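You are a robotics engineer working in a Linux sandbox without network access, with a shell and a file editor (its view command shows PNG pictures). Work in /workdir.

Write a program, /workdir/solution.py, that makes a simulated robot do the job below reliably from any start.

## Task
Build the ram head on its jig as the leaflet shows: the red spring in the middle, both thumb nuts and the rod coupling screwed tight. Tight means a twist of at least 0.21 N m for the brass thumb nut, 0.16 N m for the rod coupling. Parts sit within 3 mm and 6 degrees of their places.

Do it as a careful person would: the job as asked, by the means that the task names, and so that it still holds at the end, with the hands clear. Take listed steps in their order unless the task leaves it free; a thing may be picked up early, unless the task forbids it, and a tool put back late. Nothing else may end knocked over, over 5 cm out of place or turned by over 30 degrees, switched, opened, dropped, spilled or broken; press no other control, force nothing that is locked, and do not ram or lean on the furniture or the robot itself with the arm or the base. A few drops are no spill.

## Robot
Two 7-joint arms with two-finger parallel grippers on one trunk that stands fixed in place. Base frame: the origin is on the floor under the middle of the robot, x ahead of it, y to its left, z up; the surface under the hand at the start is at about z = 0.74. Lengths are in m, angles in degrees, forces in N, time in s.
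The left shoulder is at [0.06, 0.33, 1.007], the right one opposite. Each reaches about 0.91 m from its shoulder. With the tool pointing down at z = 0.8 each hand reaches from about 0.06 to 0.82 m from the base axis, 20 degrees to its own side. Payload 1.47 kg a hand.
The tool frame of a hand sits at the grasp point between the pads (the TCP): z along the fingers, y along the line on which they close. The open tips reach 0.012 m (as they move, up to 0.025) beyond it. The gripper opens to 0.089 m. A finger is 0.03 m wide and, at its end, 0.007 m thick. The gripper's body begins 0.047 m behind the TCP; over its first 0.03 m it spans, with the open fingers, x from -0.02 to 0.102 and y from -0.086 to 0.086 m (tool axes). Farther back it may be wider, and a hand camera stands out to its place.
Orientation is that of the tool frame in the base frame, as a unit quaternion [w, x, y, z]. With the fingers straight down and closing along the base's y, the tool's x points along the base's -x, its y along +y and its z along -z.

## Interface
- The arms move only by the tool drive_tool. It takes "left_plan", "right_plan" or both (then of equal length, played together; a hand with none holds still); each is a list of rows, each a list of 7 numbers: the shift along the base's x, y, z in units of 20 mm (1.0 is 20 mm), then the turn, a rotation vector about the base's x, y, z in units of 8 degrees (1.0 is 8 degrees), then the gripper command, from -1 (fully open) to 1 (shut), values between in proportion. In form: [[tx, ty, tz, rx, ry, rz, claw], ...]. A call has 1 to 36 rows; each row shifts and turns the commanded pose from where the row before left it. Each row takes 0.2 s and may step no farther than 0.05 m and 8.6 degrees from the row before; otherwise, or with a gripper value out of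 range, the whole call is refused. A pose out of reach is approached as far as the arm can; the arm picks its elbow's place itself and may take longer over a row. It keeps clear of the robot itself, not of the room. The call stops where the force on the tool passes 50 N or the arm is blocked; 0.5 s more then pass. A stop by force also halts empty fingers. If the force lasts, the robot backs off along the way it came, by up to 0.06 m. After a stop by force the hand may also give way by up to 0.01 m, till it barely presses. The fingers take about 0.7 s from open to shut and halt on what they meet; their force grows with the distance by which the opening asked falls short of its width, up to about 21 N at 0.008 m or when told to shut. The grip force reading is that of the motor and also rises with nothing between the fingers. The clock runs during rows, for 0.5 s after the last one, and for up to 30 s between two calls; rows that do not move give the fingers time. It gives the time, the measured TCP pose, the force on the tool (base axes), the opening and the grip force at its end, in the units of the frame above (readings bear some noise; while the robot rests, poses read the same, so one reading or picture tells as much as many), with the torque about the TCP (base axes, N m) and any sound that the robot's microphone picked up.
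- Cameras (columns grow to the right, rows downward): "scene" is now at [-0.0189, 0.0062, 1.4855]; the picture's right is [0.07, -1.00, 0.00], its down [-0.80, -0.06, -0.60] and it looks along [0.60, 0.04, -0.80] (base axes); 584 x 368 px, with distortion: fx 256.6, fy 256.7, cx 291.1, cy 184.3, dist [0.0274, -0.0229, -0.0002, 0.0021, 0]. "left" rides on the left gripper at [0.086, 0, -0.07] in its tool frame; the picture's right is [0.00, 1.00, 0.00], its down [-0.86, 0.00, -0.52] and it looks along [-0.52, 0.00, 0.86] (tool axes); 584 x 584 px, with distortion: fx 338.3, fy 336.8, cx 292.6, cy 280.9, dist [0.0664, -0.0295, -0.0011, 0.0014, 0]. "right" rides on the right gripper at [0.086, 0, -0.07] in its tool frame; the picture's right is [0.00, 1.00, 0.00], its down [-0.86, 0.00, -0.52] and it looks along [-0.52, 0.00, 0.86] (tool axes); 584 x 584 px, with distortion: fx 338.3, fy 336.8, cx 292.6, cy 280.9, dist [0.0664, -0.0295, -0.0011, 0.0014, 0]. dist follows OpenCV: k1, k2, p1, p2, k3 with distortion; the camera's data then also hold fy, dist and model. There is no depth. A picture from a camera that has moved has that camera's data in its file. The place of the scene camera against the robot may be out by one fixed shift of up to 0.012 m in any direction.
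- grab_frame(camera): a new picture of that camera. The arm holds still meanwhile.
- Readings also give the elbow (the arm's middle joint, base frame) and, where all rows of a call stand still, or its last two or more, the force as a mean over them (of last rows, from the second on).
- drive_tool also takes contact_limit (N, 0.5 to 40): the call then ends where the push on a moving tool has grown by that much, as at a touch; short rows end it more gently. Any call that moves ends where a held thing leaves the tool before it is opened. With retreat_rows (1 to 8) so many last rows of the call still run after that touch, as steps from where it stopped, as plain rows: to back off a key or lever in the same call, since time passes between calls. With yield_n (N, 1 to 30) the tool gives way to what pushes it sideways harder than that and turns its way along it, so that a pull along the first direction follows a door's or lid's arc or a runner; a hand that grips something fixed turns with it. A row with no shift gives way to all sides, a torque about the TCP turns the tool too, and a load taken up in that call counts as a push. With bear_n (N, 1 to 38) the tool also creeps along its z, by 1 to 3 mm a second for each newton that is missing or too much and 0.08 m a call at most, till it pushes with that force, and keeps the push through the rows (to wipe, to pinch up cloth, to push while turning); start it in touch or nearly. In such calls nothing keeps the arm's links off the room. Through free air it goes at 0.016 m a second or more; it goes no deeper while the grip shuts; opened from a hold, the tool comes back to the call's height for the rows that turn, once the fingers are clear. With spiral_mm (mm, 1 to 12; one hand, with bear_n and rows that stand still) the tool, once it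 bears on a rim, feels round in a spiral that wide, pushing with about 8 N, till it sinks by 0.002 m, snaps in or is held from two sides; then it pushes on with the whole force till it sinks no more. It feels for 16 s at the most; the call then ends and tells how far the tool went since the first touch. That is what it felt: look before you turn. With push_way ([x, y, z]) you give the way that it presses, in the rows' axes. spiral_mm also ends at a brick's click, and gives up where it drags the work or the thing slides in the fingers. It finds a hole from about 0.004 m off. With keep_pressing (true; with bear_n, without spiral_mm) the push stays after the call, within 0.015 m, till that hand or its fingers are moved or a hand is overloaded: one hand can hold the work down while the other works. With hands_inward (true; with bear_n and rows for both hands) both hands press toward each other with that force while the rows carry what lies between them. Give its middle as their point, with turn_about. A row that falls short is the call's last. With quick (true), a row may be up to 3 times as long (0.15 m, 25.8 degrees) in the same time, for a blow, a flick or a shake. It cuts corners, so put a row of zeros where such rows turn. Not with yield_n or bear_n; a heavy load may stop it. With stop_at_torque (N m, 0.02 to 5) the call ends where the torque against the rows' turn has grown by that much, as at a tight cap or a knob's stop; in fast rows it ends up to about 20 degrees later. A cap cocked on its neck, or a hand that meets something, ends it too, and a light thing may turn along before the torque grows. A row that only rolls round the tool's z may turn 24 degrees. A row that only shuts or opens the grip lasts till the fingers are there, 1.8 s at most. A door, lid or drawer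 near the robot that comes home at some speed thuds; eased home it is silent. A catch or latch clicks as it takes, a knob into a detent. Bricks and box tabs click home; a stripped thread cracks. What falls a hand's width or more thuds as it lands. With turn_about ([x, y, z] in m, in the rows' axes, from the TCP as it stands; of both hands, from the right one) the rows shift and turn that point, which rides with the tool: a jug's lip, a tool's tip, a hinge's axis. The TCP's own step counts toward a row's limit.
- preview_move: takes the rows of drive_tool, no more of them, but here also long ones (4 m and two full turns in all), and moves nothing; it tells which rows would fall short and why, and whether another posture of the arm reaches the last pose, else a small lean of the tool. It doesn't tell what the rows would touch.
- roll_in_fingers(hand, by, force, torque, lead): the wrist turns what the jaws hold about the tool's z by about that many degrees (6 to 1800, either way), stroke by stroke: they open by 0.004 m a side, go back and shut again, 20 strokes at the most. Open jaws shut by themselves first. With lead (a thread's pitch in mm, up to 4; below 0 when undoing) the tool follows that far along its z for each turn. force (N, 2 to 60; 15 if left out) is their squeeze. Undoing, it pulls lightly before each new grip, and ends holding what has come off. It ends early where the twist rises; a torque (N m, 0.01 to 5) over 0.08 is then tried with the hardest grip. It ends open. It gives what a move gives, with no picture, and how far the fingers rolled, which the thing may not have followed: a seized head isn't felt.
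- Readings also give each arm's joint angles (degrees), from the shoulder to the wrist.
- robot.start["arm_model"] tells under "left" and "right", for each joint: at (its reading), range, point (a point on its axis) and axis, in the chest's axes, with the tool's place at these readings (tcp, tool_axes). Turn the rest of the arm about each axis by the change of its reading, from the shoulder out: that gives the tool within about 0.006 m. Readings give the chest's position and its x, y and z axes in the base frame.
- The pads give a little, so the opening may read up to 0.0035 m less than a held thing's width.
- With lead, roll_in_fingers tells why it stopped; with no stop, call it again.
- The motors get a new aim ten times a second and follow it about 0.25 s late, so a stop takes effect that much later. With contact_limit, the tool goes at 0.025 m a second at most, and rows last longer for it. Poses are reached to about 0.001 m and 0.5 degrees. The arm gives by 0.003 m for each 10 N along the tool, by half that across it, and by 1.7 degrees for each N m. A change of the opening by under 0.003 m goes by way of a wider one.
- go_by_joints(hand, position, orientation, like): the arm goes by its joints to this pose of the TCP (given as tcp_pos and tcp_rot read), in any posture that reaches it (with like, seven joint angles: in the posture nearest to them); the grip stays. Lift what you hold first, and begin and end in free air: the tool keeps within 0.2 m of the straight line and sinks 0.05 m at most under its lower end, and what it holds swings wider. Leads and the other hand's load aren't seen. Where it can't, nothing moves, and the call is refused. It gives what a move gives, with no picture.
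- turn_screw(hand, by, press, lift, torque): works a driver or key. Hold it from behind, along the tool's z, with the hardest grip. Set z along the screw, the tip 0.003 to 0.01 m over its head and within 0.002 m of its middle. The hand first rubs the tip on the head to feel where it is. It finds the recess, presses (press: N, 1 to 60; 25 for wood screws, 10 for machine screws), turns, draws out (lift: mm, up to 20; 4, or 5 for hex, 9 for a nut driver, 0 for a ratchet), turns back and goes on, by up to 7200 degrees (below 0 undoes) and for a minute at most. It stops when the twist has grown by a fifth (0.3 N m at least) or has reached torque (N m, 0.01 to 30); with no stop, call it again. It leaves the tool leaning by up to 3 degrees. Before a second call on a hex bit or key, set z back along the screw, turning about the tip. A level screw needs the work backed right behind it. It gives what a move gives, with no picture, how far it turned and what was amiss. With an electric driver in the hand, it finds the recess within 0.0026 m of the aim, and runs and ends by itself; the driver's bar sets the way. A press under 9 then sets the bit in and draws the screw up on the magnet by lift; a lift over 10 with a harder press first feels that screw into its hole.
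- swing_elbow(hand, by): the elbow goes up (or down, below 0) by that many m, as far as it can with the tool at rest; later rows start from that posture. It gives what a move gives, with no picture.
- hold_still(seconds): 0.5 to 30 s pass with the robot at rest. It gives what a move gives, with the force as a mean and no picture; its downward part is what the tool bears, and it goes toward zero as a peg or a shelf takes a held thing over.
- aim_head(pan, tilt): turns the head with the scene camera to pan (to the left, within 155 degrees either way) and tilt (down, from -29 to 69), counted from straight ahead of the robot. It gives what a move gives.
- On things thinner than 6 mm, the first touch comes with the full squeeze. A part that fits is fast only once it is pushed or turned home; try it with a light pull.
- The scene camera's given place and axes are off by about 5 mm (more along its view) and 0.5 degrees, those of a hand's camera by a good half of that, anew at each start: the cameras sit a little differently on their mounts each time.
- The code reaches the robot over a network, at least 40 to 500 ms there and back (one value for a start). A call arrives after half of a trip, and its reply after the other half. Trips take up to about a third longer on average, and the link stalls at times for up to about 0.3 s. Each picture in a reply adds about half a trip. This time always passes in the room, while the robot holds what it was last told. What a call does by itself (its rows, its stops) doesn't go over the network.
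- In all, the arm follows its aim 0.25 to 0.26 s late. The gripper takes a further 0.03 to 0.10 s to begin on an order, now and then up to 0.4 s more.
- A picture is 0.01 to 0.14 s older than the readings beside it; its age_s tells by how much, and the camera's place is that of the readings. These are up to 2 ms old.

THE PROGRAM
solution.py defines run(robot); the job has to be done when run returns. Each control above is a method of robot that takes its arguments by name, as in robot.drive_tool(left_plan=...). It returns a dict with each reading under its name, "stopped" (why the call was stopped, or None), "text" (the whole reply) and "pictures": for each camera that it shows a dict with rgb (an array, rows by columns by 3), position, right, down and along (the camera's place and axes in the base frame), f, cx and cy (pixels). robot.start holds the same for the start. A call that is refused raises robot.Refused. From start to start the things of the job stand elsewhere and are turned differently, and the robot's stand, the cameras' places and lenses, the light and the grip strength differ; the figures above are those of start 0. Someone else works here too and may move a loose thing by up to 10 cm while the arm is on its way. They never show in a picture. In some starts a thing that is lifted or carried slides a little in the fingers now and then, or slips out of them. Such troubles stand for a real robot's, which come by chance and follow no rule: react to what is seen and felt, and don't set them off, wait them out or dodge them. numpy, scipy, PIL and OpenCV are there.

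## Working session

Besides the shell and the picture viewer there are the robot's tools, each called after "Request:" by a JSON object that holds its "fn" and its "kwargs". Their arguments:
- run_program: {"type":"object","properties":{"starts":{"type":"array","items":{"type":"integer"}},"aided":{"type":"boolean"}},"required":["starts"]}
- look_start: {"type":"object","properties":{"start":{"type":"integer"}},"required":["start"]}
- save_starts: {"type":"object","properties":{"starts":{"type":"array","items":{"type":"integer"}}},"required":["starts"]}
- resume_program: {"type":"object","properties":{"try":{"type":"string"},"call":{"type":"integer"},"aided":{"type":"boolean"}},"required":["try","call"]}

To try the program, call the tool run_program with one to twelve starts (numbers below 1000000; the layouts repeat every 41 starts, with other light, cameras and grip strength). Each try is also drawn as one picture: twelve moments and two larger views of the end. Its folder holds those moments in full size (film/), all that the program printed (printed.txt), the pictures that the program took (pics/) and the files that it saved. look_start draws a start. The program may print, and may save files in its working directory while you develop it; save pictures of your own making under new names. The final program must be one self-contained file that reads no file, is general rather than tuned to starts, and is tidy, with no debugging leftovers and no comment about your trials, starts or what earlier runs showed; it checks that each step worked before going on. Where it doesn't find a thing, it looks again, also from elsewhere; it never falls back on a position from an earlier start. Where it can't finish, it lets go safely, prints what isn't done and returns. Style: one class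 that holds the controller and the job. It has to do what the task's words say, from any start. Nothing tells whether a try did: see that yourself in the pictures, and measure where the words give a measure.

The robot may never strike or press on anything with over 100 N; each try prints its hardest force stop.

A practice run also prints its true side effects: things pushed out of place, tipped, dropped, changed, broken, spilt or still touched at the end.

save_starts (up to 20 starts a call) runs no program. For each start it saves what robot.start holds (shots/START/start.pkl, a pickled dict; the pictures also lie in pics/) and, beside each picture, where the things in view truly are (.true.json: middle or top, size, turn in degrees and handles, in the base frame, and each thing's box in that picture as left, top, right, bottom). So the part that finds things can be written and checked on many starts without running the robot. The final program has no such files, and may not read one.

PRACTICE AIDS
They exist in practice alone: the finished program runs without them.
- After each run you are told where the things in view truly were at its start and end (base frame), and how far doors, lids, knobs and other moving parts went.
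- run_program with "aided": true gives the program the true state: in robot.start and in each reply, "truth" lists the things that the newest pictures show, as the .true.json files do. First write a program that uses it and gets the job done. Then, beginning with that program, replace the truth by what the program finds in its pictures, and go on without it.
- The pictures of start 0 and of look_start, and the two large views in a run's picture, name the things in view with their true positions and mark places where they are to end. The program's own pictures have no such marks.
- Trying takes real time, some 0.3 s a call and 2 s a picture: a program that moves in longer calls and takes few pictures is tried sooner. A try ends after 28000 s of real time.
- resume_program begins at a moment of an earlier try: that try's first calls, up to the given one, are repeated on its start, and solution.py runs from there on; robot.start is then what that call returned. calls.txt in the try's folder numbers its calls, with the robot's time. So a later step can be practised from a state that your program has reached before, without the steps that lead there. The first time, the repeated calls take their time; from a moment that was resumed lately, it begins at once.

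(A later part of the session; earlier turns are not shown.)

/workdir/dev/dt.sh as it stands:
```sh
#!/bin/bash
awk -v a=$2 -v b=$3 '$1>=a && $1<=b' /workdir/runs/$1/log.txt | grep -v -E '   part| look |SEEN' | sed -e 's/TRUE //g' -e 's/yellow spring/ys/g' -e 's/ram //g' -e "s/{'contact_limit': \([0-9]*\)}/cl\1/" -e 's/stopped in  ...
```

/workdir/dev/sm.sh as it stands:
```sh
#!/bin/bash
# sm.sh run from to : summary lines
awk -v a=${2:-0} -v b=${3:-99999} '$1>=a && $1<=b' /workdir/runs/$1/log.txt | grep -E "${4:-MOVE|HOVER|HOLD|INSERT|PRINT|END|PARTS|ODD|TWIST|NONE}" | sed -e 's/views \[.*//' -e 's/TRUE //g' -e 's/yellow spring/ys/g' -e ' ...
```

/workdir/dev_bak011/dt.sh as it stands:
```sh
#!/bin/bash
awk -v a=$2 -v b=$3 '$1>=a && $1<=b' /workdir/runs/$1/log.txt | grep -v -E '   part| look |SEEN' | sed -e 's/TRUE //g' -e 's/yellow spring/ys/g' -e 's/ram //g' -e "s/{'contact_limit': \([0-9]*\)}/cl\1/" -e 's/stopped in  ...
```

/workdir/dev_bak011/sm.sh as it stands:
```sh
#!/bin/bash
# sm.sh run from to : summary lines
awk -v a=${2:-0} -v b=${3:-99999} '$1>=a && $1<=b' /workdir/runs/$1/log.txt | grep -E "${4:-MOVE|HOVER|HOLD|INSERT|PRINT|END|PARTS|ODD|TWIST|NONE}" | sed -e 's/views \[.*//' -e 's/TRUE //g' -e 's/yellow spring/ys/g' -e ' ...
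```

```bash
cd /workdir/dev; sh sm.sh 014_start5 700 1100 'MOVE|HOVER|HOLD|INSERT|PRINT|END|PARTS|ODD|TWIST|NONE|FORCED|cands' | head -90
```

```text
 707 1196.0 cands 0.3 took [('back ', 0.7, 0)] left [('back ', 0.15, 0, [0.988, 0.578, 0.761]), ('back ', 0.14, 0, [0.977, 0.557, 0.761]), ('back ', 0.09, 0, [1.001, -0.362, 0.761])]
 707 1196.0 cands 0.36 took [('coupl', 0.54, 106)] left [('coupl', 0.52, 0, [0.8, -0.193, 0.758]), ('coupl', 0.5, 102, [0.801, -0.197, 0.756]), ('coupl', 0.49, 0, [0.8, -0.193, 0.758]), ('co
 707 1196.0 PARTS 48s jig [0.6596 0.0699 0.7412] yaw -0.03 missing {} 
 707 1196.0 ODD coupling [ 0.7982 -0.1786 0.7611] lean 106 score 0.54
 707 1196.0 MOVE back plate #16 left SEAT cost 0.7 from [0.736 0.3 0.777] yaw 152 tilt 0 to [0.66 0.07 0.865] yaw 200 tilt 0 across 0 depth 6.5 (3s, real 1988)
 712 1233.3 HOVER back plate score 0.75 col 0.93 shift [-0.2 -0.6 0. ] back plate err [ 0.3 -0.2 1.4] tilt 0
 719 1244.4 HOLD back plate score 0.40/0.40 d [-0.1 -0. -0.2] a -0.0 prior back plate err [-0.3 -0.2 0.1] tilt 0
 723 1249.4 INSERT back plate True calls 4 rest [ 0.6 0.1 -0.2]
 727 1253.2 MOVE thumb nut #17 right SEAT cost 0.9 from [ 0.737 -0.127 0.771] yaw -160 tilt 2 to [0.659 0.008 0.866] yaw -150 tilt 2 across 0 depth 5.0 (4s, real 2042)
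 731 1265.9 HOVER thumb nut score 0.75 col 1.00 shift [-0.5 -0.4 0. ] brass thumb nut err [-0.7 -0.2 1.2] tilt 0
 736 1275.3 FORCED DROP thumb nut part 0.97 foot [0.6621 0.0054 0.874 ]
 738 1277.8 PRINT Setback: the part slipped out of the fingers
 777 1323.1 cands 0.36 took [('thumb', 0.76, 31), ('coupl', 0.55, 0)] left [('thumb', 0.76, 31, [0.699, -0.037, 0.752]), ('thumb', 0.74, 31, [0.698, -0.037, 0.752]), ('thumb', 0.73, 33, [0.6
 777 1323.1 ODDbrass thumb nut [0.7, -0.041, 0.748] tilt 180
 777 1323.1 PARTS 32s jig [0.6596 0.0699 0.7412] yaw -0.03 missing {} 
 777 1323.1 ODD thumb nut [ 0.7012 -0.0334 0.7455] lean 31 score 0.76
 777 1323.1 MOVE thumb nut #17 left stop 0>0 w27 p14 cost 3.4 from [ 0.788 -0.004 0.775] yaw 150 tilt 25 to [0.46 0.001 0.775] yaw 100 tilt 25 across -9 depth 3.5 (8s, real 2166)
 781 1360.8 HOVER thumb nut score 0.72 col 1.00 shift [ 0.2 -1. 0. ] brass thumb nut err [ 0.1 -0.8 1.2] tilt 0
 783 1365.0 PRINT Setback: the fingers met something beside the thumb nut
 785 1366.1 SEEN back plate score 0.00 col 0.00 d [0. 0. 0.] NONE back plate err [-1.4 -0.1 1.4] tilt 1
 827 1419.7 cands 0.36 took [('thumb', 0.66, 45), ('coupl', 0.5, 0)] left [('thumb', 0.65, 45, [0.697, -0.045, 0.753]), ('thumb', 0.64, 45, [0.697, -0.046, 0.753]), ('thumb', 0.64, 45, [0.69
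 827 1419.7 ODDbrass thumb nut [0.7, -0.041, 0.748] tilt 180
 827 1419.7 PARTS 24s jig [0.6596 0.0699 0.7412] yaw -0.03 missing {} 
 827 1419.7 ODD thumb nut [ 0.6957 -0.0515 0.7471] lean 45 score 0.66
 827 1419.7 MOVE thumb nut #17 right stop 0>0 w27 p14 cost 3.2 from [ 0.788 -0.007 0.775] yaw -120 tilt 30 to [ 0.46 -0.003 0.775] yaw -100 tilt 30 across -9 depth 3.5 (8s, real 2302)
 830 1454.0 HOVER thumb nut score 0.75 col 1.00 shift [ 0. -0.1 0. ] brass thumb nut err [-0. -0. 1.2] tilt 0
 838 1468.0 HOLD thumb nut score 0.50/0.53 d [-0.1 -0. 0.5] a 2.7 prior brass thumb nut err [ 0.1 -0.1 1.2] tilt 1
 842 1475.5 MOVE thumb nut #17 right SEAT cost 0.5 from [0.46 0. 0.77] yaw -100 tilt 0 to [0.66 0.008 0.865] yaw -120 tilt 0 across 0 depth 6.5 (1s, real 2359)
 846 1479.4 HOVER thumb nut score 0.79 col 1.00 shift [0.4 0.2 0. ] brass thumb nut err [-0.6 0.2 1.2] tilt 0
 851 1487.5 PRINT Setback: the part slipped out of the fingers
 853 1488.6 SEEN back plate score 0.00 col 1.00 d [0. 0. 0.] NONE back plate err [-1.4 -0.1 1.4] tilt 0
 894 1544.3 cands 0.36 took [('thumb', 0.83, 31), ('coupl', 0.53, 0)] left [('thumb', 0.82, 31, [0.7, -0.038, 0.752]), ('thumb', 0.81, 31, [0.698, -0.038, 0.752]), ('thumb', 0.81, 31, [0.701
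 894 1544.3 ODDbrass thumb nut [0.7, -0.041, 0.748] tilt 180
 894 1544.3 ODDbrass thumb nut [0.395, 0.023, 0.748] tilt 180
 894 1544.3 PARTS 22s jig [0.6596 0.0699 0.7412] yaw -0.03 missing {} 
 894 1544.3 ODD thumb nut [0.3954 0.023 0.7572] lean 180 score 0.63
 894 1544.3 ODD thumb nut [ 0.6981 -0.0334 0.7455] lean 31 score 0.83
 894 1544.3 MOVE thumb nut #17 right stop 31>15 w27 p14 cost 1.9 from [ 0.701 -0.046 0.774] yaw -76 tilt 20 to [ 0.47 -0.071 0.774] yaw -70 tilt 4 across 0 depth 4.0 (2s, real 2468)
 899 1579.2 HOVER thumb nut score 0.73 col 0.88 shift [-0.5 2.2 0. ] brass thumb nut err [-1.4 5.7 4.4] tilt 180
 907 1590.0 HOLD thumb nut score 0.34/0.34 d [ 0.3 0. -3.3] a -1.2 prior brass thumb nut err [-1.7 7.1 2.5] tilt 163
 911 1596.5 MOVE thumb nut #17 right SEAT cost 0.7 from [ 0.47 -0.07 0.77] yaw -70 tilt 0 to [0.66 0.008 0.865] yaw -180 tilt 0 across 0 depth 6.5 (1s, real 2518)
 914 1599.5 HOVER thumb nut score 0.65 col 1.00 shift [-0.2 -1. 0. ] brass thumb nut err [-1.2 3. 1.2] tilt 180
 921 1611.6 HOLD thumb nut score 0.29/0.44 d [-1. -0. 1.8] a 3.4 SLID prior brass thumb nut err [2.9 0.3 1.3] tilt 180 fit brass thumb nut err [ 2. 0.3 -0.6] tilt 180
 930 1621.5 INSERT thumb nut True calls 8 rest [ 2.4 -0.3 3. ]
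 931 1642.0 PRINT Setback: screwing the thumb nut was stopped: the grip shut on nothing
 933 1643.2 SEEN thumb nut score 0.00 col 0.50 d [0. 0. 4.8] NONE brass thumb nut err [ 0.6 -0.1 1.2] tilt 180
 974 1692.2 cands 0.36 took [('thumb', 0.78, 31), ('coupl', 0.63, 0)] left [('thumb', 0.78, 32, [0.394, 0.02, 0.752]), ('thumb', 0.77, 31, [0.392, 0.024, 0.752]), ('thumb', 0.77, 36, [0.391,
 974 1692.2 ODDbrass thumb nut [0.659, 0.008, 0.843] tilt 180
 974 1692.2 ODDbrass thumb nut [0.395, 0.023, 0.748] tilt 180
 974 1692.2 PARTS 27s jig [0.6596 0.0699 0.7412] yaw -0.03 missing {} 
 974 1692.2 ODD thumb nut [0.3918 0.0159 0.7455] lean 31 score 0.78
 980 1936.0 PRINT Setback: screwing the thumb nut was stopped: the grip shut on nothing
 982 1937.1 SEEN thumb nut score 0.47 col 1.00 d [-0.1 -0.2 -4.9] NONE brass thumb nut err [-0.4 -0.1 1.2] tilt 180
 986 1942.8 SEEN thumb nut score 0.61 col 1.00 d [-0.1 0.2 -5.5] NONE brass thumb nut err [ 0.6 -0.1 1.2] tilt 180
 989 1947.2 SEEN thumb nut score 0.60 col 1.00 d [-0.2 0.3 -5.4] NONE brass thumb nut err [ 0.6 -0.1 1.2] tilt 180
 992 1951.5 SEEN thumb nut score 0.58 col 1.00 d [-0.3 0.5 -4.8] NONE brass thumb nut err [ 0.6 -0.1 1.2] tilt 180
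1030 1999.4 cands 0.36 took [('coupl', 0.48, 0)] left [('coupl', 0.42, 90, [0.801, -0.192, 0.756]), ('coupl', 0.42, 90, [0.801, -0.191, 0.756]), ('coupl', 0.41, 90, [0.801, -0.188, 0.756]), 
1032 2015.4 SEEN thumb nut score 0.00 col 0.00 d [0. 0. 4.8] NONE brass thumb nut err [ 0.6 -0.1 1.2] tilt 180
1032 2015.4 SEEN thumb nut score 0.00 col 0.00 d [0. 0. 4.8] NONE spacer sleeve err [-0.4 -0.1 34.2] tilt 0
1035 2020.8 SEEN thumb nut score 0.08 col 0.00 d [ 0.3 -0.2 -2.6] NONE spacer sleeve err [-0.4 -0.1 34.2] tilt 0
1038 2025.9 SEEN thumb nut score 0.08 col 0.00 d [-0.1 -0. 2.6] NONE spacer sleeve err [-0.4 -0.1 34.2] tilt 0
1041 2030.3 SEEN thumb nut score 0.11 col 0.00 d [-0.2 -0.4 -3.6] NONE spacer sleeve err [-0.4 -0.1 34.2] tilt 0
1041 2030.3 ODDbrass thumb nut [0.659, 0.008, 0.843] tilt 180
1041 2030.3 ODDbrass thumb nut [0.395, 0.023, 0.748] tilt 180
1041 2030.3 PARTS 53s jig [0.6596 0.0699 0.7412] yaw -0.03 missing {} 
1041 2030.3 ODD thumb nut [0.3953 0.0231 0.7572] lean 180 score 0.64
1046 2077.8 PRINT Setback: screwing the thumb nut was stopped: the grip shut on nothing
1086 2126.1 cands 0.36 took [('coupl', 0.51, 0)] left [('coupl', 0.45, 100, [0.802, -0.196, 0.756]), ('coupl', 0.44, 90, [0.802, -0.196, 0.756]), ('coupl', 0.43, 90, [0.802, -0.196, 0.756]),
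1086 2126.1 ODDbrass thumb nut [0.395, 0.023, 0.748] tilt 180
1086 2126.1 ODDbrass thumb nut [0.659, 0.008, 0.843] tilt 180
1086 2126.1 PARTS 17s jig [0.6596 0.0699 0.7412] yaw -0.03 missing {} 
1086 2126.1 ODD thumb nut [0.3952 0.023 0.7572] lean 180 score 0.63
1096 2537.3 PRINT Setback: screwing the thumb nut was stopped: the grip shut on nothing
1098 2538.4 SEEN thumb nut score 0.48 col 1.00 d [-0.1 -0.3 -5.2] NONE brass thumb nut err [-0.4 -0.1 1.2] tilt 180
```

```bash
cd /workdir/dev; sh dt.sh 014_start5 830 880 300
```

```text
 830 1454.0 HOVER thumb nut score 0.75 col 1.00 shift [ 0. -0.1 0. ] brass thumb nut err [-0. -0. 1.2] tilt 0
 831 1456.5 . drive right 3 cl6 [ 0.7859 -0.0077 0.7934] [-119.7 29.8 0.2] gap 0.0406 F [-0.1 0.7 -0.5] J [-2 77 51 50 -37 44 -32] E [ 0.35 -0.3 1.04] 
 832 1457.8 . drive right 1 cl6 [ 0.7873 -0.0072 0.7752] [-119.7 29.9 0.2] gap 0.0406 F [0.2 0.1 0.0] J [-2 80 54 48 -41 44 -32] E [ 0.36 -0.3 1.03] 
 833 1458.8 . drive right 1 [ 0.7873 -0.0071 0.7743] [-119.7 29.9 0.2] gap 0.0279 F [-0.6 0.2 -0.5] J [-2 80 53 48 -41 44 -32] E [ 0.36 -0.3 1.03] 
 834 1460.8 . drive right 6 [ 0.7871 -0.0064 0.8912] [-120. 29.7 -0.2] foot [128.6 -74. 116.9] gap 0.0279 F [0.3 0.1 -0.5] J [-1 70 55 46 -36 55 -31] E [ 0.34 -0.29 1.07] 
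 835 1464.2 . drive right 10 [ 0.4587 -0.0016 0.8929] [-99.7 30.2 0.2] foot [-200.4 -68.7 118.6] gap 0.0279 F [-0.4 -0.1 0.6] J [-49 41 84 132 -40 27 -21] E [ 0.23 -0.45 1.22] 
 836 1466.9 . drive right 3 cl8 [ 0.4608 -0.0031 0.839 ] [-99.8 30.2 0.1] foot [-198.3 -70.2 64.7] gap 0.0279 F [-0.4 0.0 -0.7] J [-41 42 71 133 -45 19 -20] E [ 0.25 -0.43 1.21] 
 838 1468.0 HOLD thumb nut score 0.50/0.53 d [-0.1 -0. 0.5] a 2.7 prior brass thumb nut err [ 0.1 -0.1 1.2] tilt 1
 839 1470.9 . drive right 3 cl4 [ 0.4593 -0.0031 0.786 ] [-99.8 30. 0.2] foot [-199.7 -70.4 11.7] gap 0.0279 F [-1.0 -0.2 -1.2] J [-31 43 58 132 -50 11 -18] E [ 0.27 -0.4 1.2 ] 
 840 1472.3 . drive right 1 cl3 [ 0.4601 -0.003 0.7741] [-99.8 29.7 0.3] foot [-198.9 -70.4 -0.2] gap 0.0279 F [-0.8 0.1 0.8] J [-28 44 55 132 -51 9 -17] E [ 0.28 -0.4 1.2 ] STOP 1 (right hand): touch
 841 1474.1 . drive right 1 [ 0.4591 -0.0032 0.7731] [-100.1 29.7 -0.3] gap 0.0408 F [-0.4 0.6 0.1] J [-28 44 55 132 -51 10 -17] E [ 0.28 -0.4 1.2 ] 
 842 1475.5 . drive right 4 [ 0.4585 -0.0029 0.8391] [-100. 29.7 -0.2] gap 0.0408 F [-0.1 0.2 0.0] J [-41 41 71 133 -43 19 -21] E [ 0.25 -0.43 1.22] 
 842 1475.5 MOVE thumb nut #17 right SEAT cost 0.5 from [0.46 0. 0.77] yaw -100 tilt 0 to [0.66 0.008 0.865] yaw -120 tilt 0 across 0 depth 6.5 (1s real 2359)
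 843 1477.5 . drive right 4 [0.4603 0.0004 0.8415] [-100. -0.1 -0.1] gap 0.0408 F [0.1 0.2 -0.1] J [-16 35 63 113 -38 56 -14] E [ 0.26 -0.34 1.23] 
 844 1478.3 . drive right 1 cl8 [ 0.4606 -0.001 0.8346] [-100. -0.1 -0.1] gap 0.0408 F [0.1 -0.1 0.1] J [-16 36 62 114 -39 55 -14] E [ 0.26 -0.34 1.23] 
 846 1479.4 HOVER thumb nut score 0.79 col 1.00 shift [0.4 0.2 0. ] brass thumb nut err [-0.6 0.2 1.2] tilt 0
 847 1482.0 . drive right 3 cl6 [ 0.4613 -0.0004 0.7887] [-100. 0.5 0.3] gap 0.0408 F [1.0 -0.3 0.1] J [-13 40 57 115 -45 50 -10] E [ 0.28 -0.33 1.21] 
 848 1483.3 . drive right 1 cl6 [ 0.4597 -0.0005 0.7696] [-99.9 -0.2 0. ] gap 0.0408 F [0.2 0.4 1.2] J [-10 42 54 114 -47 49 -10] E [ 0.29 -0.33 1.2 ] 
 849 1484.5 . drive right 1 [ 0.4598 -0.0005 0.7697] [-99.9 -0.2 0. ] gap 0.0281 F [-0.1 -0.4 -1.0] J [-10 42 54 114 -47 49 -10] E [ 0.29 -0.33 1.2 ] 
 850 1486.4 . drive right 6 [0.4584 0.0017 0.8877] [-99.9 -0.2 0. ] foot [-201.1 -67.4 118. ] gap 0.0281 F [0.1 0.2 -0.6] J [-20 32 68 111 -34 61 -17] E [ 0.24 -0.34 1.25] 
 851 1487.5 . drive right 6 [0.5136 0.0008 0.8867] [-105.4 -0.3 -0.2] gap 0.0 F [0.8 -1.7 -0.9] J [-12 37 60 100 -35 65 -16] E [ 0.26 -0.33 1.22] STOP 4 (right hand): the held thing left the tool; the commanded pose is now the measured one ('heard' 'thud')
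 851 1487.5 PRINT Setback: the part slipped out of the fingers
 854 1492.8 . drive right 16 [0.5987 0.0352 0.9978] [-226.5 -0.3 -0. ] gap 0.0891 F [-0.1 0.4 0.6] J [16 43 34 55 -22 87 90] E [ 0.28 -0.23 1.19] 
 857 1497.5 . drive right 14 [ 0.4955 -0.4986 0.9912] [-179.9 12.4 0.2] gap 0.0891 F [0.0 -0.1 -0.2] J [-34 -10 10 127 8 52 -28] E [ 0.07 -0.32 1.31] 
 860 1500.6 . drive right 6 [ 0.4942 -0.3049 0.9941] [-180.1 11.8 -0. ] gap 0.0891 F [0.1 0.4 -0.3] J [-26 -18 27 132 10 52 -4] E [ 0.03 -0.29 1.3 ] 
 863 1503.7 . drive right 6 [ 0.4926 -0.1191 0.9949] [-179.8 11.8 -0.1] gap 0.0891 F [0.5 0.0 -0.3] J [-20 -9 46 122 2 53 25] E [ 0.06 -0.29 1.31] 
 866 1507.5 . drive right 6 [ 0.6963 -0.1187 0.971 ] [-179.9 34.8 0. ] gap 0.0891 F [0.6 -0.3 0.4] J [-12 24 37 102 -49 33 54] E [ 0.22 -0.33 1.26] 
 869 1510.6 . drive right 6 [ 0.6943 -0.306 0.9737] [-179.7 35.4 0.1] gap 0.0891 F [-0.4 0.5 0.6] J [-40 17 44 114 -33 20 26] E [ 0.18 -0.38 1.27] 
 872 1514.4 . drive right 6 [ 0.6944 -0.4969 0.9718] [-180.3 34.9 -0.4] gap 0.0891 F [-0.3 -0.2 -0.1] J [-64 26 52 109 -21 22 -4] E [ 0.16 -0.45 1.26] 
 875 1519.2 . drive right 14 [ 0.3311 -0.4497 1.0505] [-90. 0. 0.6] gap 0.0891 F [-0.4 1.2 0.1] J [-139 55 140 133 -32 94 -78] E [-0.08 -0.5 1.21] 
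 876 1524.0 . go_by right 0 {'position': [0.3311 -0.4497 1.0505] 'orientation': [0.004 0.707 0.707 0.004] 'like': [0 -39 -18 135 -11 82 -102]} [ 0.3313 -0.4499 1.0507] [-90. 0.1 0.6] gap 0.0891 F [-0.2 -0.4 -0.5] J [1 -39 -18 135 -11 82 -102] E [-0.08 -0.35 1.26] 
 877 1527.0 . drive left 12 [0.4952 0.4405 0.992 ] [180.2 11.9 0.1] gap 0.0885 F [0.7 -0.2 -0.6] J [-9 -13 -6 130 2 52 -16] E [0.04 0.33 1.3 ] 
 880 1530.1 . drive left 6 [0.4951 0.2523 0.9921] [180.2 12.1 0. ] gap 0.0885 F [0.1 0.4 0.3] J [-1 -15 11 132 1 51 10] E [0.03 0.32 1.3 ] 
```

```bash
cd /workdir/runs; for r in 01[0-4]_*; do grep -h ODDTRUE $r/log.txt 2>/dev/null | sed -e 's/.*ODDTRUE //' | awk -v r=$r '{print r, $0}' | sort -u ; done | sed -e 's/  */ /g' | awk '{k=$1" "$2" "$3" "$(NF-4)" "$(NF-3); if(!(k in s)){s[k]=1; print}}' | sort -k2,3 | cut -c5-100
```

```text
start5 brass thumb nut [0.395, 0.023, 0.748] tilt 180
start5 brass thumb nut [0.659, 0.008, 0.843] tilt 180
start5 brass thumb nut [0.66, 0.007, 0.843] tilt 180
start5 brass thumb nut [0.66, 0.008, 0.843] tilt 180
start5 brass thumb nut [0.66, 0.009, 0.843] tilt 180
start5 brass thumb nut [0.7, -0.041, 0.748] tilt 180
start1 ram back plate [0.701, 0.036, 0.786] tilt 21
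start1 ram punch [0.746, -0.014, 0.75] tilt 85
start18 ram punch [0.412, -0.008, 0.75] tilt 85
start18 ram punch [0.415, -0.259, 0.75] tilt 85
start18 ram punch [0.417, -0.013, 0.75] tilt 85
start18 ram punch [0.441, -0.098, 0.75] tilt 85
start18 ram punch [0.487, -0.097, 0.75] tilt 85
start18 ram punch [0.625, 0.099, 0.75] tilt 85
start18 ram punch [0.642, 0.142, 0.75] tilt 85
start3 ram punch [0.631, -0.014, 0.802] tilt 79
start5 ram punch [0.477, 0.226, 0.75] tilt 85
start7 ram punch [0.453, 0.026, 0.75] tilt 85
start7 ram punch [0.778, 0.241, 0.755] tilt 74
start8 red spring [0.659, -0.08, 0.814] tilt 180
start8 red spring [0.666, -0.101, 0.803] tilt 87
start1 yellow spring [0.454, -0.18, 0.752] tilt 180
start1 yellow spring [0.568, -0.079, 0.814] tilt 180
start7 yellow spring [0.729, -0.112, 0.818] tilt 22
```

```bash
cd /workdir/runs; for r in 01[0-4]_*; do awk -v r=$r '/FORCED/{f=$1} /MOVE/{m=$4" "$5} /drive/{prev=cur; cur=$0} /slipped out|thinner|SLID/{ if ($1-f>4 || f=="") { print r, $1, m, ($0 ~ /SLID/ ? "SLID":"DROP"); if ($0 !~ /SLID/) {print "      ", substr(prev,1,150); print "      ", substr(cur,1,130)} } }' $r/log.txt 2>/dev/null; done | sed -e 's/  */ /g' | cut -c1-170
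```

```text
010_start0 73 punch #0 SLID
010_start0 149 punch #0 SLID
010_start0 207 punch #0 SLID
010_start0 208 punch #0 DROP
 205 467.4 . drive right 5 [ 0.6113 -0.0313 0.9308] [-140.3 0.3 -0. ] foot [ 1.3 -1.8 124.1] gap 0.022 F [0.5, -0.5, -1.4] J [-110, -82,
 208 475.1 . drive right 18 [ 0.3726 -0.0866 0.8771] [-268.4 2.4 -0.4] gap 0.0 F [0.8, 0.9, -0.4] J [-59, -86, 73, 13
010_start0 266 punch #0 SLID
010_start0 341 punch #0 SLID
010_start0 399 punch #0 SLID
010_start0 462 punch #0 SLID
010_start0 466 punch #0 SLID
010_start0 518 punch #0 SLID
010_start0 576 punch #0 SLID
010_start0 583 punch #0 SLID
010_start14 73 punch #0 SLID
010_start14 231 punch #0 SLID
010_start14 238 punch #0 SLID
010_start14 301 punch #0 SLID
010_start14 359 punch #0 SLID
010_start14 424 punch #0 SLID
010_start14 487 punch #0 SLID
010_start14 495 punch #0 SLID
010_start14 554 punch #0 SLID
010_start14 612 punch #0 SLID
010_start14 617 punch #0 SLID
010_start14 680 punch #0 SLID
010_start2 92 punch #1 SLID
010_start2 144 punch #3 DROP
 143 282.7 . drive left 1 [0.7099 0.4515 0.8056] [110. -0.3 -0.2] gap 0.0222 F [0.3, 0.2, 0.3] J [-35, 55, 40, 72, -36, 65, -63] 
 144 285.4 . drive left 4 [0.7103 0.4517 0.8821] [110. -0.3 -0.2] gap 0.0 F [0.3, 0.6, 0.4] J [-35, 50, 41, 68, -32, 73,
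010_start2 203 punch #0 SLID
010_start2 443 punch #0 SLID
010_start2 450 punch #0 SLID
010_start2 514 punch #0 SLID
010_start2 519 punch #0 DROP
 518 1032.1 . drive left 1 [0.7056 0.0804 0.8814] [289.9 -2.3 0.2] foot [-0.5 -0.1 70.5] gap 0.022 F [0.8, -0.3, -1.2] J [-135, -61, 127, 55, 
 519 1039.5 . drive left 36 [ 0.4533 -0.0817 0.885 ] [43.6 -2.3 -0.1] gap 0.0002 F [-0.3, -1.3, 0.4] J [-106, -27, 149, 100
010_start2 631 punch #0 SLID
010_start2 651 punch #0 SLID
010_start2 669 punch #0 SLID
010_start2 676 punch #0 SLID
011_start0 88 punch #1 DROP
 87 192.0 . drive right 1 [0.3773 0.1683 0.7981] [0. 0.1 0.1] gap 0.0217 F [-0.5, -0.3, -0.4] J [-88, -44, 136, 96, 36, 55, -144] E [ 0.08 -0
 88 194.0 . drive right 5 [0.3784 0.1686 0.8836] [0. 0. 0.1] gap 0.0 F [0.2, -0.5, 0.0] J [-85, -38, 131, 92, 31, 64, -1
011_start0 228 punch #6 DROP
 227 477.7 . drive left 1 [0.3752 0.1064 0.7776] [ 85.6 -44.3 -0.6] gap 0.0221 F [-1.0, -0.1, 0.0] J [3, 44, 55, 115, -56, 93, -6] E [0.28 0.2
 228 479.6 . drive left 5 [0.3762 0.1051 0.8744] [ 85.6 -44.2 -0.6] gap 0.0132 F [0.0, 0.7, 0.6] J [-4, 33, 65, 114, -48, 
011_start0 280 punch #6 DROP
 279 600.5 . drive left 6 [0.3835 0.1148 0.8767] [ 90. -44.2 -0.5] foot [-225.4 200.7 107.7] gap 0.0215 F [-0.9, 0.1, -0.3] J [-100, -20, 14
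 280 604.2 . drive left 12 [0.4242 0.0222 0.8775] [80.1 41.2 -0.3] gap 0.0 F [0.1, 0.1, 0.0] J [-116, -6, 142, 134, 64, 49,
011_start0 458 yellow spring DROP
 457 981.8 . drive right 5 [ 0.6205 -0.1668 0.86 ] [-170.1 -0.1 -0.1] foot [ 11.5 -136.7 84.2] gap 0.0195 F [-0.2, -0.2, -0.5] J [-110,
 458 983.9 . drive right 6 [ 0.5598 -0.0548 0.8881] [-144.8 0.2 0.4] gap 0.0002 F [-0.2, 1.3, -0.5] J [-94, -68, 90,
011_start2 108 punch #2 DROP
 107 207.6 . drive left 1 [0.574 0.0325 0.8009] [140. 5. -0.4] gap 0.022 F [0.5, 0.3, -0.3] J [12, 34, 20, 103, -16, 41, 0] E [0.26 0.27 
 108 209.4 . drive left 5 [0.5741 0.0324 0.8833] [139.9 4.8 0.1] gap 0.0 F [0.2, 0.7, -0.7] J [10, 27, 23, 99, -12, 52,
011_start2 195 punch #4 DROP
 194 365.4 . drive left 1 [0.56 0.1063 0.7967] [209.9 0.3 -0.1] gap 0.0215 F [-0.2, 0.2, 0.8] J [-13, 35, 41, 108, -31, 48, 75] E [0.26 0.
 195 367.9 . drive left 4 [0.5613 0.1063 0.8682] [209.9 0.4 -0. ] gap 0.0001 F [0.2, -0.5, -0.4] J [-17, 29, 47, 106, -2
014_start18 109 punch #2 DROP
 108 225.5 . drive left 1 [0.5533 0.2421 0.8007] [169.7 7. 0.1] gap 0.0218 F [0.2, 0.4, -0.5] J [6, 17, 4, 128, -2, 28, 1] E [0.2 0.31 1.
 109 227.6 . drive left 6 [0.5524 0.2412 0.9061] [169.7 7.3 0. ] gap 0.0001 F [0.0, -0.4, 1.8] J [6, 5, 5, 124, 0, 44, 
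014_start18 159 punch #2 DROP
 158 333.1 . drive right 1 [0.3454 0.2306 0.801 ] [-100.1 15.8 -0.3] gap 0.022 F [0.1, -0.1, 0.7] J [28, 41, 38, 103, -34, 32, 3] E [ 0.24 
 159 335.5 . drive right 6 [0.3463 0.2307 0.9181] [-100.2 15.9 -0. ] gap 0.0002 F [0.8, -0.3, 0.7] J [21, 32, 48, 99, -
014_start18 231 punch #3 DROP
 230 472.9 . drive left 6 [0.673 0.2809 0.9137] [140.5 -0.3 0.2] foot [ 62.4 410.3 116.7] gap 0.0216 F [0.1, -0.1, -0.6] J [-15, 34, 26, 83,
 231 476.3 . drive left 16 [0.6105 0.0086 0.9167] [60.5 0. 0. ] gap 0.0 F [-0.6, -1.1, -0.5] J [4, 42, 41, 74, -27, 73, 
014_start18 338 punch #5 DROP
 337 686.3 . drive right 5 [ 0.4003 -0.0204 0.8816] [-140.1 -0.3 0.2] foot [-209.8 109. 83.7] gap 0.0213 F [-0.5, -1.0, -0.7] J [14, 5
 338 688.4 . drive right 10 [ 0.4973 -0.0927 0.8862] [-175.3 0.1 0.3] gap 0.0 F [1.0, -1.7, 1.4] J [9, 11, 20, 118, 
014_start18 464 punch #5 SLID
014_start18 477 punch #5 DROP
 476 978.9 . drive left 1 [0.6317 0.1157 0.7745] [245.1 0.5 0.1] gap 0.0216 F [-0.1, -0.2, 0.5] J [17, 40, 5, 92, -5, 47, 89] E [0.28 0.26 
 477 980.5 . drive left 4 [0.6321 0.1152 0.8462] [245.1 0.5 0.1] gap 0.0003 F [-0.6, -0.2, 0.0] J [17, 34, 5, 90, -4, 5
014_start18 529 punch #5 DROP
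 528 1091.5 . drive left 1 [ 0.4015 -0.0266 0.774 ] [ 60.5 -34.7 -0. ] gap 0.0214 F [-0.4, -0.2, -0.1] J [35, 37, 27, 105, -48, 72, -31] E [0.
 529 1093.7 . drive left 5 [ 0.4017 -0.027 0.8714] [ 60.6 -34.5 -0.2] gap 0.0 F [0.0, -1.0, 0.3] J [33, 26, 30, 104, -42,
014_start3 182 punch #2 DROP
 181 404.5 . drive left 1 [0.4077 0.2737 0.7965] [40.1 -0.4 0.2] gap 0.0221 F [-0.7, 0.7, 0.5] J [-85, 46, 91, 148, -62, 55, -86] E [0.13 0.54
 182 406.8 . drive left 6 [0.4083 0.2738 0.9088] [40. -0.3 0.1] gap 0.0001 F [0.1, 0.2, 0.5] J [-95, 51, 114, 142, -48, 7
014_start5 570 sleeve #14 DROP
 569 963.7 . drive left 1 [0.5097 0.1427 0.7839] [150.1 -0.1 -0.2] gap 0.017 F [0.1, -0.3, 1.1] J [1, 22, 22, 124, -14, 36, 2] E [0.21 0.31 1
 570 965.6 . drive left 6 [0.509 0.1426 0.9017] [150. -0.3 -0.1] gap 0.0 F [0.2, 0.2, 0.2] J [-2, 8, 25, 119, -4, 54, -
014_start5 851 thumb nut DROP
 850 1486.4 . drive right 6 [0.4584 0.0017 0.8877] [-99.9 -0.2 0. ] foot [-201.1 -67.4 118. ] gap 0.0281 F [0.1, 0.2, -0.6] J [-20, 32, 68, 
 851 1487.5 . drive right 6 [0.5136 0.0008 0.8867] [-105.4 -0.3 -0.2] gap 0.0 F [0.8, -1.7, -0.9] J [-12, 37, 60, 100, -
014_start5 921 thumb nut SLID
014_start7 1034 yellow spring SLID
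```

```bash
cd /workdir/dev; sh sm.sh 014_start3 60 420 'MOVE|HOVER|HOLD|INSERT|PRINT|END|PARTS|ODD|TWIST|NONE|FORCED|cands' | head -60
```

```text
 65 116.8 cands 0.3 took [('back ', 0.64, 0)] left [('back ', 0.14, 0, [0.922, 0.463, 0.76]), ('back ', 0.09, 0, [0.957, -0.483, 0.76]), ('back ', 0.09, 0, [0.981, -0.138, 0.76]), ('back ', 
 65 116.8 cands 0.36 took [('coupl', 0.56, 0), ('punch', 0.55, 0), ('punch', 0.55, 0), ('punch', 0.54, 0), ('punch', 0.54, 0), ('punch', 0.53, 0), ('punch', 0.53, 0)] left [('coupl', 0.45, 1
 65 116.8 PARTS 173s jig [ 0.6101 -0.0303 0.7396] yaw -0.00 missing {} 
 65 116.8 MOVE punch #0 right SEAT cost 0.0 from [0.472 0.057 0.797] yaw -10 tilt 0 to [ 0.61 -0.03 0.819] yaw -30 tilt 0 across 0 depth 12.0 (1s, real 356)
 68 150.8 HOVER punch score 0.54 col 1.00 shift [-0.8 -1.3 0. ] punch err [-0.5 -1.4 -0.7] tilt 0
 75 162.9 HOLD punch score 0.25/0.25 d [-0.1 0. -2. ] a -0.0 prior punch err [-0.1 0.2 -0.9] tilt 1
 79 170.9 INSERT punch True calls 4 rest [-0.2 0.2 -2. ]
 83 175.4 MOVE punch #1 right SEAT cost 0.0 from [0.372 0.001 0.797] yaw -10 tilt 0 to [ 0.652 -0.03 0.819] yaw -30 tilt 0 across 0 depth 12.0 (2s, real 413)
 86 181.9 HOVER punch score 0.50 col 1.00 shift [ 0. -0.6 0. ] punch err [-0.1 -0.7 -0.7] tilt 0
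 93 193.4 HOLD punch score 0.14/0.15 d [ 0. -0. -1.7] a 0.1 prior punch err [ 0. -0. -0.4] tilt 0
 97 201.3 INSERT punch True calls 4 rest [-0.1 -0.2 -1.4]
 101 205.9 MOVE punch #2 right SEAT cost 0.1 from [0.586 0.1 0.8 ] yaw -20 tilt 0 to [0.631 0.006 0.822] yaw -30 tilt 0 across 0 depth 8.5 (1s, real 446)
 104 211.5 HOVER punch score 0.54 col 1.00 shift [-0.4 -1. 0. ] punch err [-0.5 -0.7 -0.7] tilt 0
 109 222.0 FORCED DROP punch part 0.90 foot [0.6262 0.0145 0.865 ]
 111 224.8 PRINT Setback: the part slipped out of the fingers
 152 293.0 cands 0.3 took [('back ', 0.65, 0)] left [('back ', 0.16, 0, [0.941, 0.465, 0.76]), ('back ', 0.12, 0, [0.919, 0.464, 0.76]), ('back ', 0.07, 0, [1.022, 0.062, 0.76]), ('back ', 0
 152 293.0 cands 0.36 took [('coupl', 0.56, 0), ('punch', 0.53, 0)] left [('coupl', 0.44, 101, [0.657, -0.357, 0.755]), ('coupl', 0.44, 101, [0.657, -0.357, 0.755]), ('coupl', 0.43, 90, [0.6
 154 324.8 SEEN punch score 0.00 col 0.00 d [0. 0. 0.] NONE punch err [ -0.1 19.6 -19.7] tilt 80
 154 324.8 SEEN punch score 0.00 col 0.00 d [0. 0. 0.] NONE punch err [-19.6 35.6 -0.7] tilt 0
 154 324.8 SEEN punch score 0.00 col 0.00 d [0. 0. 0.] NONE punch err [-40.4 -0.3 -0.7] tilt 0
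 154 324.8 SEEN punch score 0.00 col 0.00 d [0. 0. 0.] NONE punch err [-19.6 -36.3 -0.7] tilt 0
 154 324.8 SEEN punch score 0.00 col 0.00 d [0. 0. 0.] NONE punch err [-21.1 -36.3 -0.7] tilt 0
 157 331.2 SEEN punch score 0.13 col 1.00 d [-1.2 0. 0. ] NONE punch err [ -0.1 19.6 -19.7] tilt 80
 157 331.2 SEEN punch score 0.10 col 1.00 d [-1.2 1.2 -3. ] NONE punch err [-19.6 35.6 -0.7] tilt 0
 157 331.2 SEEN punch score 0.09 col 0.81 d [ 0.3 0.7 -3.9] NONE punch err [-40.4 -0.3 -0.7] tilt 0
 157 331.2 SEEN punch score 0.07 col 0.94 d [ 1.2 -0.6 0. ] NONE punch err [-19.6 -36.3 -0.7] tilt 0
 157 331.2 SEEN punch score 0.06 col 1.00 d [ 0.2 -0.1 0.8] NONE punch err [-21.1 -36.3 -0.7] tilt 0
 160 337.2 SEEN punch score 0.09 col 1.00 d [ 0.2 -0. 0.7] NONE punch err [ -0.1 19.6 -19.7] tilt 80
 160 337.2 SEEN punch score 0.13 col 1.00 d [1.1 0.6 0.7] NONE punch err [-19.6 35.6 -0.7] tilt 0
 160 337.2 SEEN punch score 0.17 col 1.00 d [-0.5 -0.3 0.1] NONE punch err [-40.4 -0.3 -0.7] tilt 0
 160 337.2 SEEN punch score 0.07 col 1.00 d [-0.1 0.2 -0.8] NONE punch err [-19.6 -36.3 -0.7] tilt 0
 160 337.2 SEEN punch score 0.10 col 1.00 d [-0.2 0.3 -1.4] NONE punch err [-21.1 -36.3 -0.7] tilt 0
 163 342.4 SEEN punch score 0.09 col 1.00 d [0.6 0. 3. ] NONE punch err [ -0.1 19.6 -19.7] tilt 80
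 163 342.4 SEEN punch score 0.08 col 1.00 d [-0.2 -0.4 -2.1] NONE punch err [-19.6 35.6 -0.7] tilt 0
 163 342.4 SEEN punch score 0.09 col 1.00 d [ 0. -0.1 -0.4] NONE punch err [-40.4 -0.3 -0.7] tilt 0
 163 342.4 SEEN punch score 0.08 col 1.00 d [-0.3 0.1 -1.3] NONE punch err [-19.6 -36.3 -0.7] tilt 0
 163 342.4 SEEN punch score 0.07 col 1.00 d [-0.6 0. -3. ] NONE punch err [-21.1 -36.3 -0.7] tilt 0
 175 364.3 cands 0.33 took [('punch', 0.51, 77)] left [('punch', 0.41, 89, [0.569, 0.311, 0.777]), ('punch', 0.37, 86, [0.569, 0.31, 0.782]), ('punch', 0.34, 86, [0.572, 0.312, 0.782]), ('pu
 175 364.3 ODDpunch [0.631, -0.014, 0.802] tilt 80
 175 364.3 PARTS 265s jig [ 0.6101 -0.0303 0.7396] yaw -0.00 missing {} 
 175 364.3 ODD punch [0.5799 0.265 0.7674] lean 77 score 0.51
 175 364.3 MOVE punch #2 left SEAT cost 0.3 from [0.408 0.273 0.797] yaw 40 tilt 0 to [0.631 0.006 0.819] yaw 140 tilt 0 across 0 depth 12.0 (3s, real 813)
 178 398.5 HOVER punch score 0.54 col 1.00 shift [0.4 0. 0. ] punch err [ 0.2 0.2 -0.7] tilt 0
 182 406.8 PRINT Setback: the part slipped out of the fingers
 184 408.2 SEEN punch score 0.00 col 0.00 d [0. 0. 0.] NONE punch err [ 1.1 -0.3 -0.7] tilt 0
 184 408.2 SEEN punch score 0.00 col 0.00 d [0. 0. 0.] NONE punch err [-0.4 -0.3 -0.7] tilt 0
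 225 478.6 cands 0.3 took [('back ', 0.69, 0)] left [('back ', 0.15, 0, [0.929, 0.463, 0.76]), ('back ', 0.06, 0, [0.953, 0.682, 0.76])]
 225 478.6 cands 0.36 took [('coupl', 0.52, 0)] left [('coupl', 0.48, 105, [0.654, -0.362, 0.755]), ('coupl', 0.41, 90, [0.663, -0.36, 0.755]), ('coupl', 0.4, 90, [0.662, -0.358, 0.755]), ('
 227 510.4 SEEN punch score 0.00 col 0.00 d [0. 0. 0.] NONE punch err [ -0.1 19.6 -19.7] tilt 80
 227 510.4 SEEN punch score 0.00 col 0.00 d [0. 0. 0.] NONE punch err [-19.6 35.6 -0.7] tilt 0
 227 510.4 SEEN punch score 0.00 col 0.00 d [0. 0. 0.] NONE punch err [-40.4 -0.3 -0.7] tilt 0
 227 510.4 SEEN punch score 0.00 col 0.00 d [0. 0. 0.] NONE punch err [-19.6 -36.3 -0.7] tilt 0
 227 510.4 SEEN punch score 0.00 col 0.00 d [0. 0. 0.] NONE punch err [-21.1 -36.3 -0.7] tilt 0
 230 516.1 SEEN punch score 0.07 col 1.00 d [-0. 0. 0.1] NONE punch err [ -0.1 19.6 -19.7] tilt 80
 230 516.1 SEEN punch score 0.04 col 1.00 d [-0.1 0.2 1.2] NONE punch err [-19.6 35.6 -0.7] tilt 0
 230 516.1 SEEN punch score 0.09 col 1.00 d [ 1.2 -1.2 -4. ] NONE punch err [-40.4 -0.3 -0.7] tilt 0
 230 516.1 SEEN punch score 0.04 col 1.00 d [-0.4 -0.4 -1.1] NONE punch err [-19.6 -36.3 -0.7] tilt 0
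 230 516.1 SEEN punch score 0.08 col 1.00 d [-0.2 -0.4 -1.6] NONE punch err [-21.1 -36.3 -0.7] tilt 0
 233 521.4 SEEN punch score 0.07 col 1.00 d [0.6 0.1 1.8] NONE punch err [ -0.1 19.6 -19.7] tilt 80
 233 521.4 SEEN punch score 0.09 col 1.00 d [ 0.2 -0.3 -0.8] NONE punch err [-19.6 35.6 -0.7] tilt 0
```

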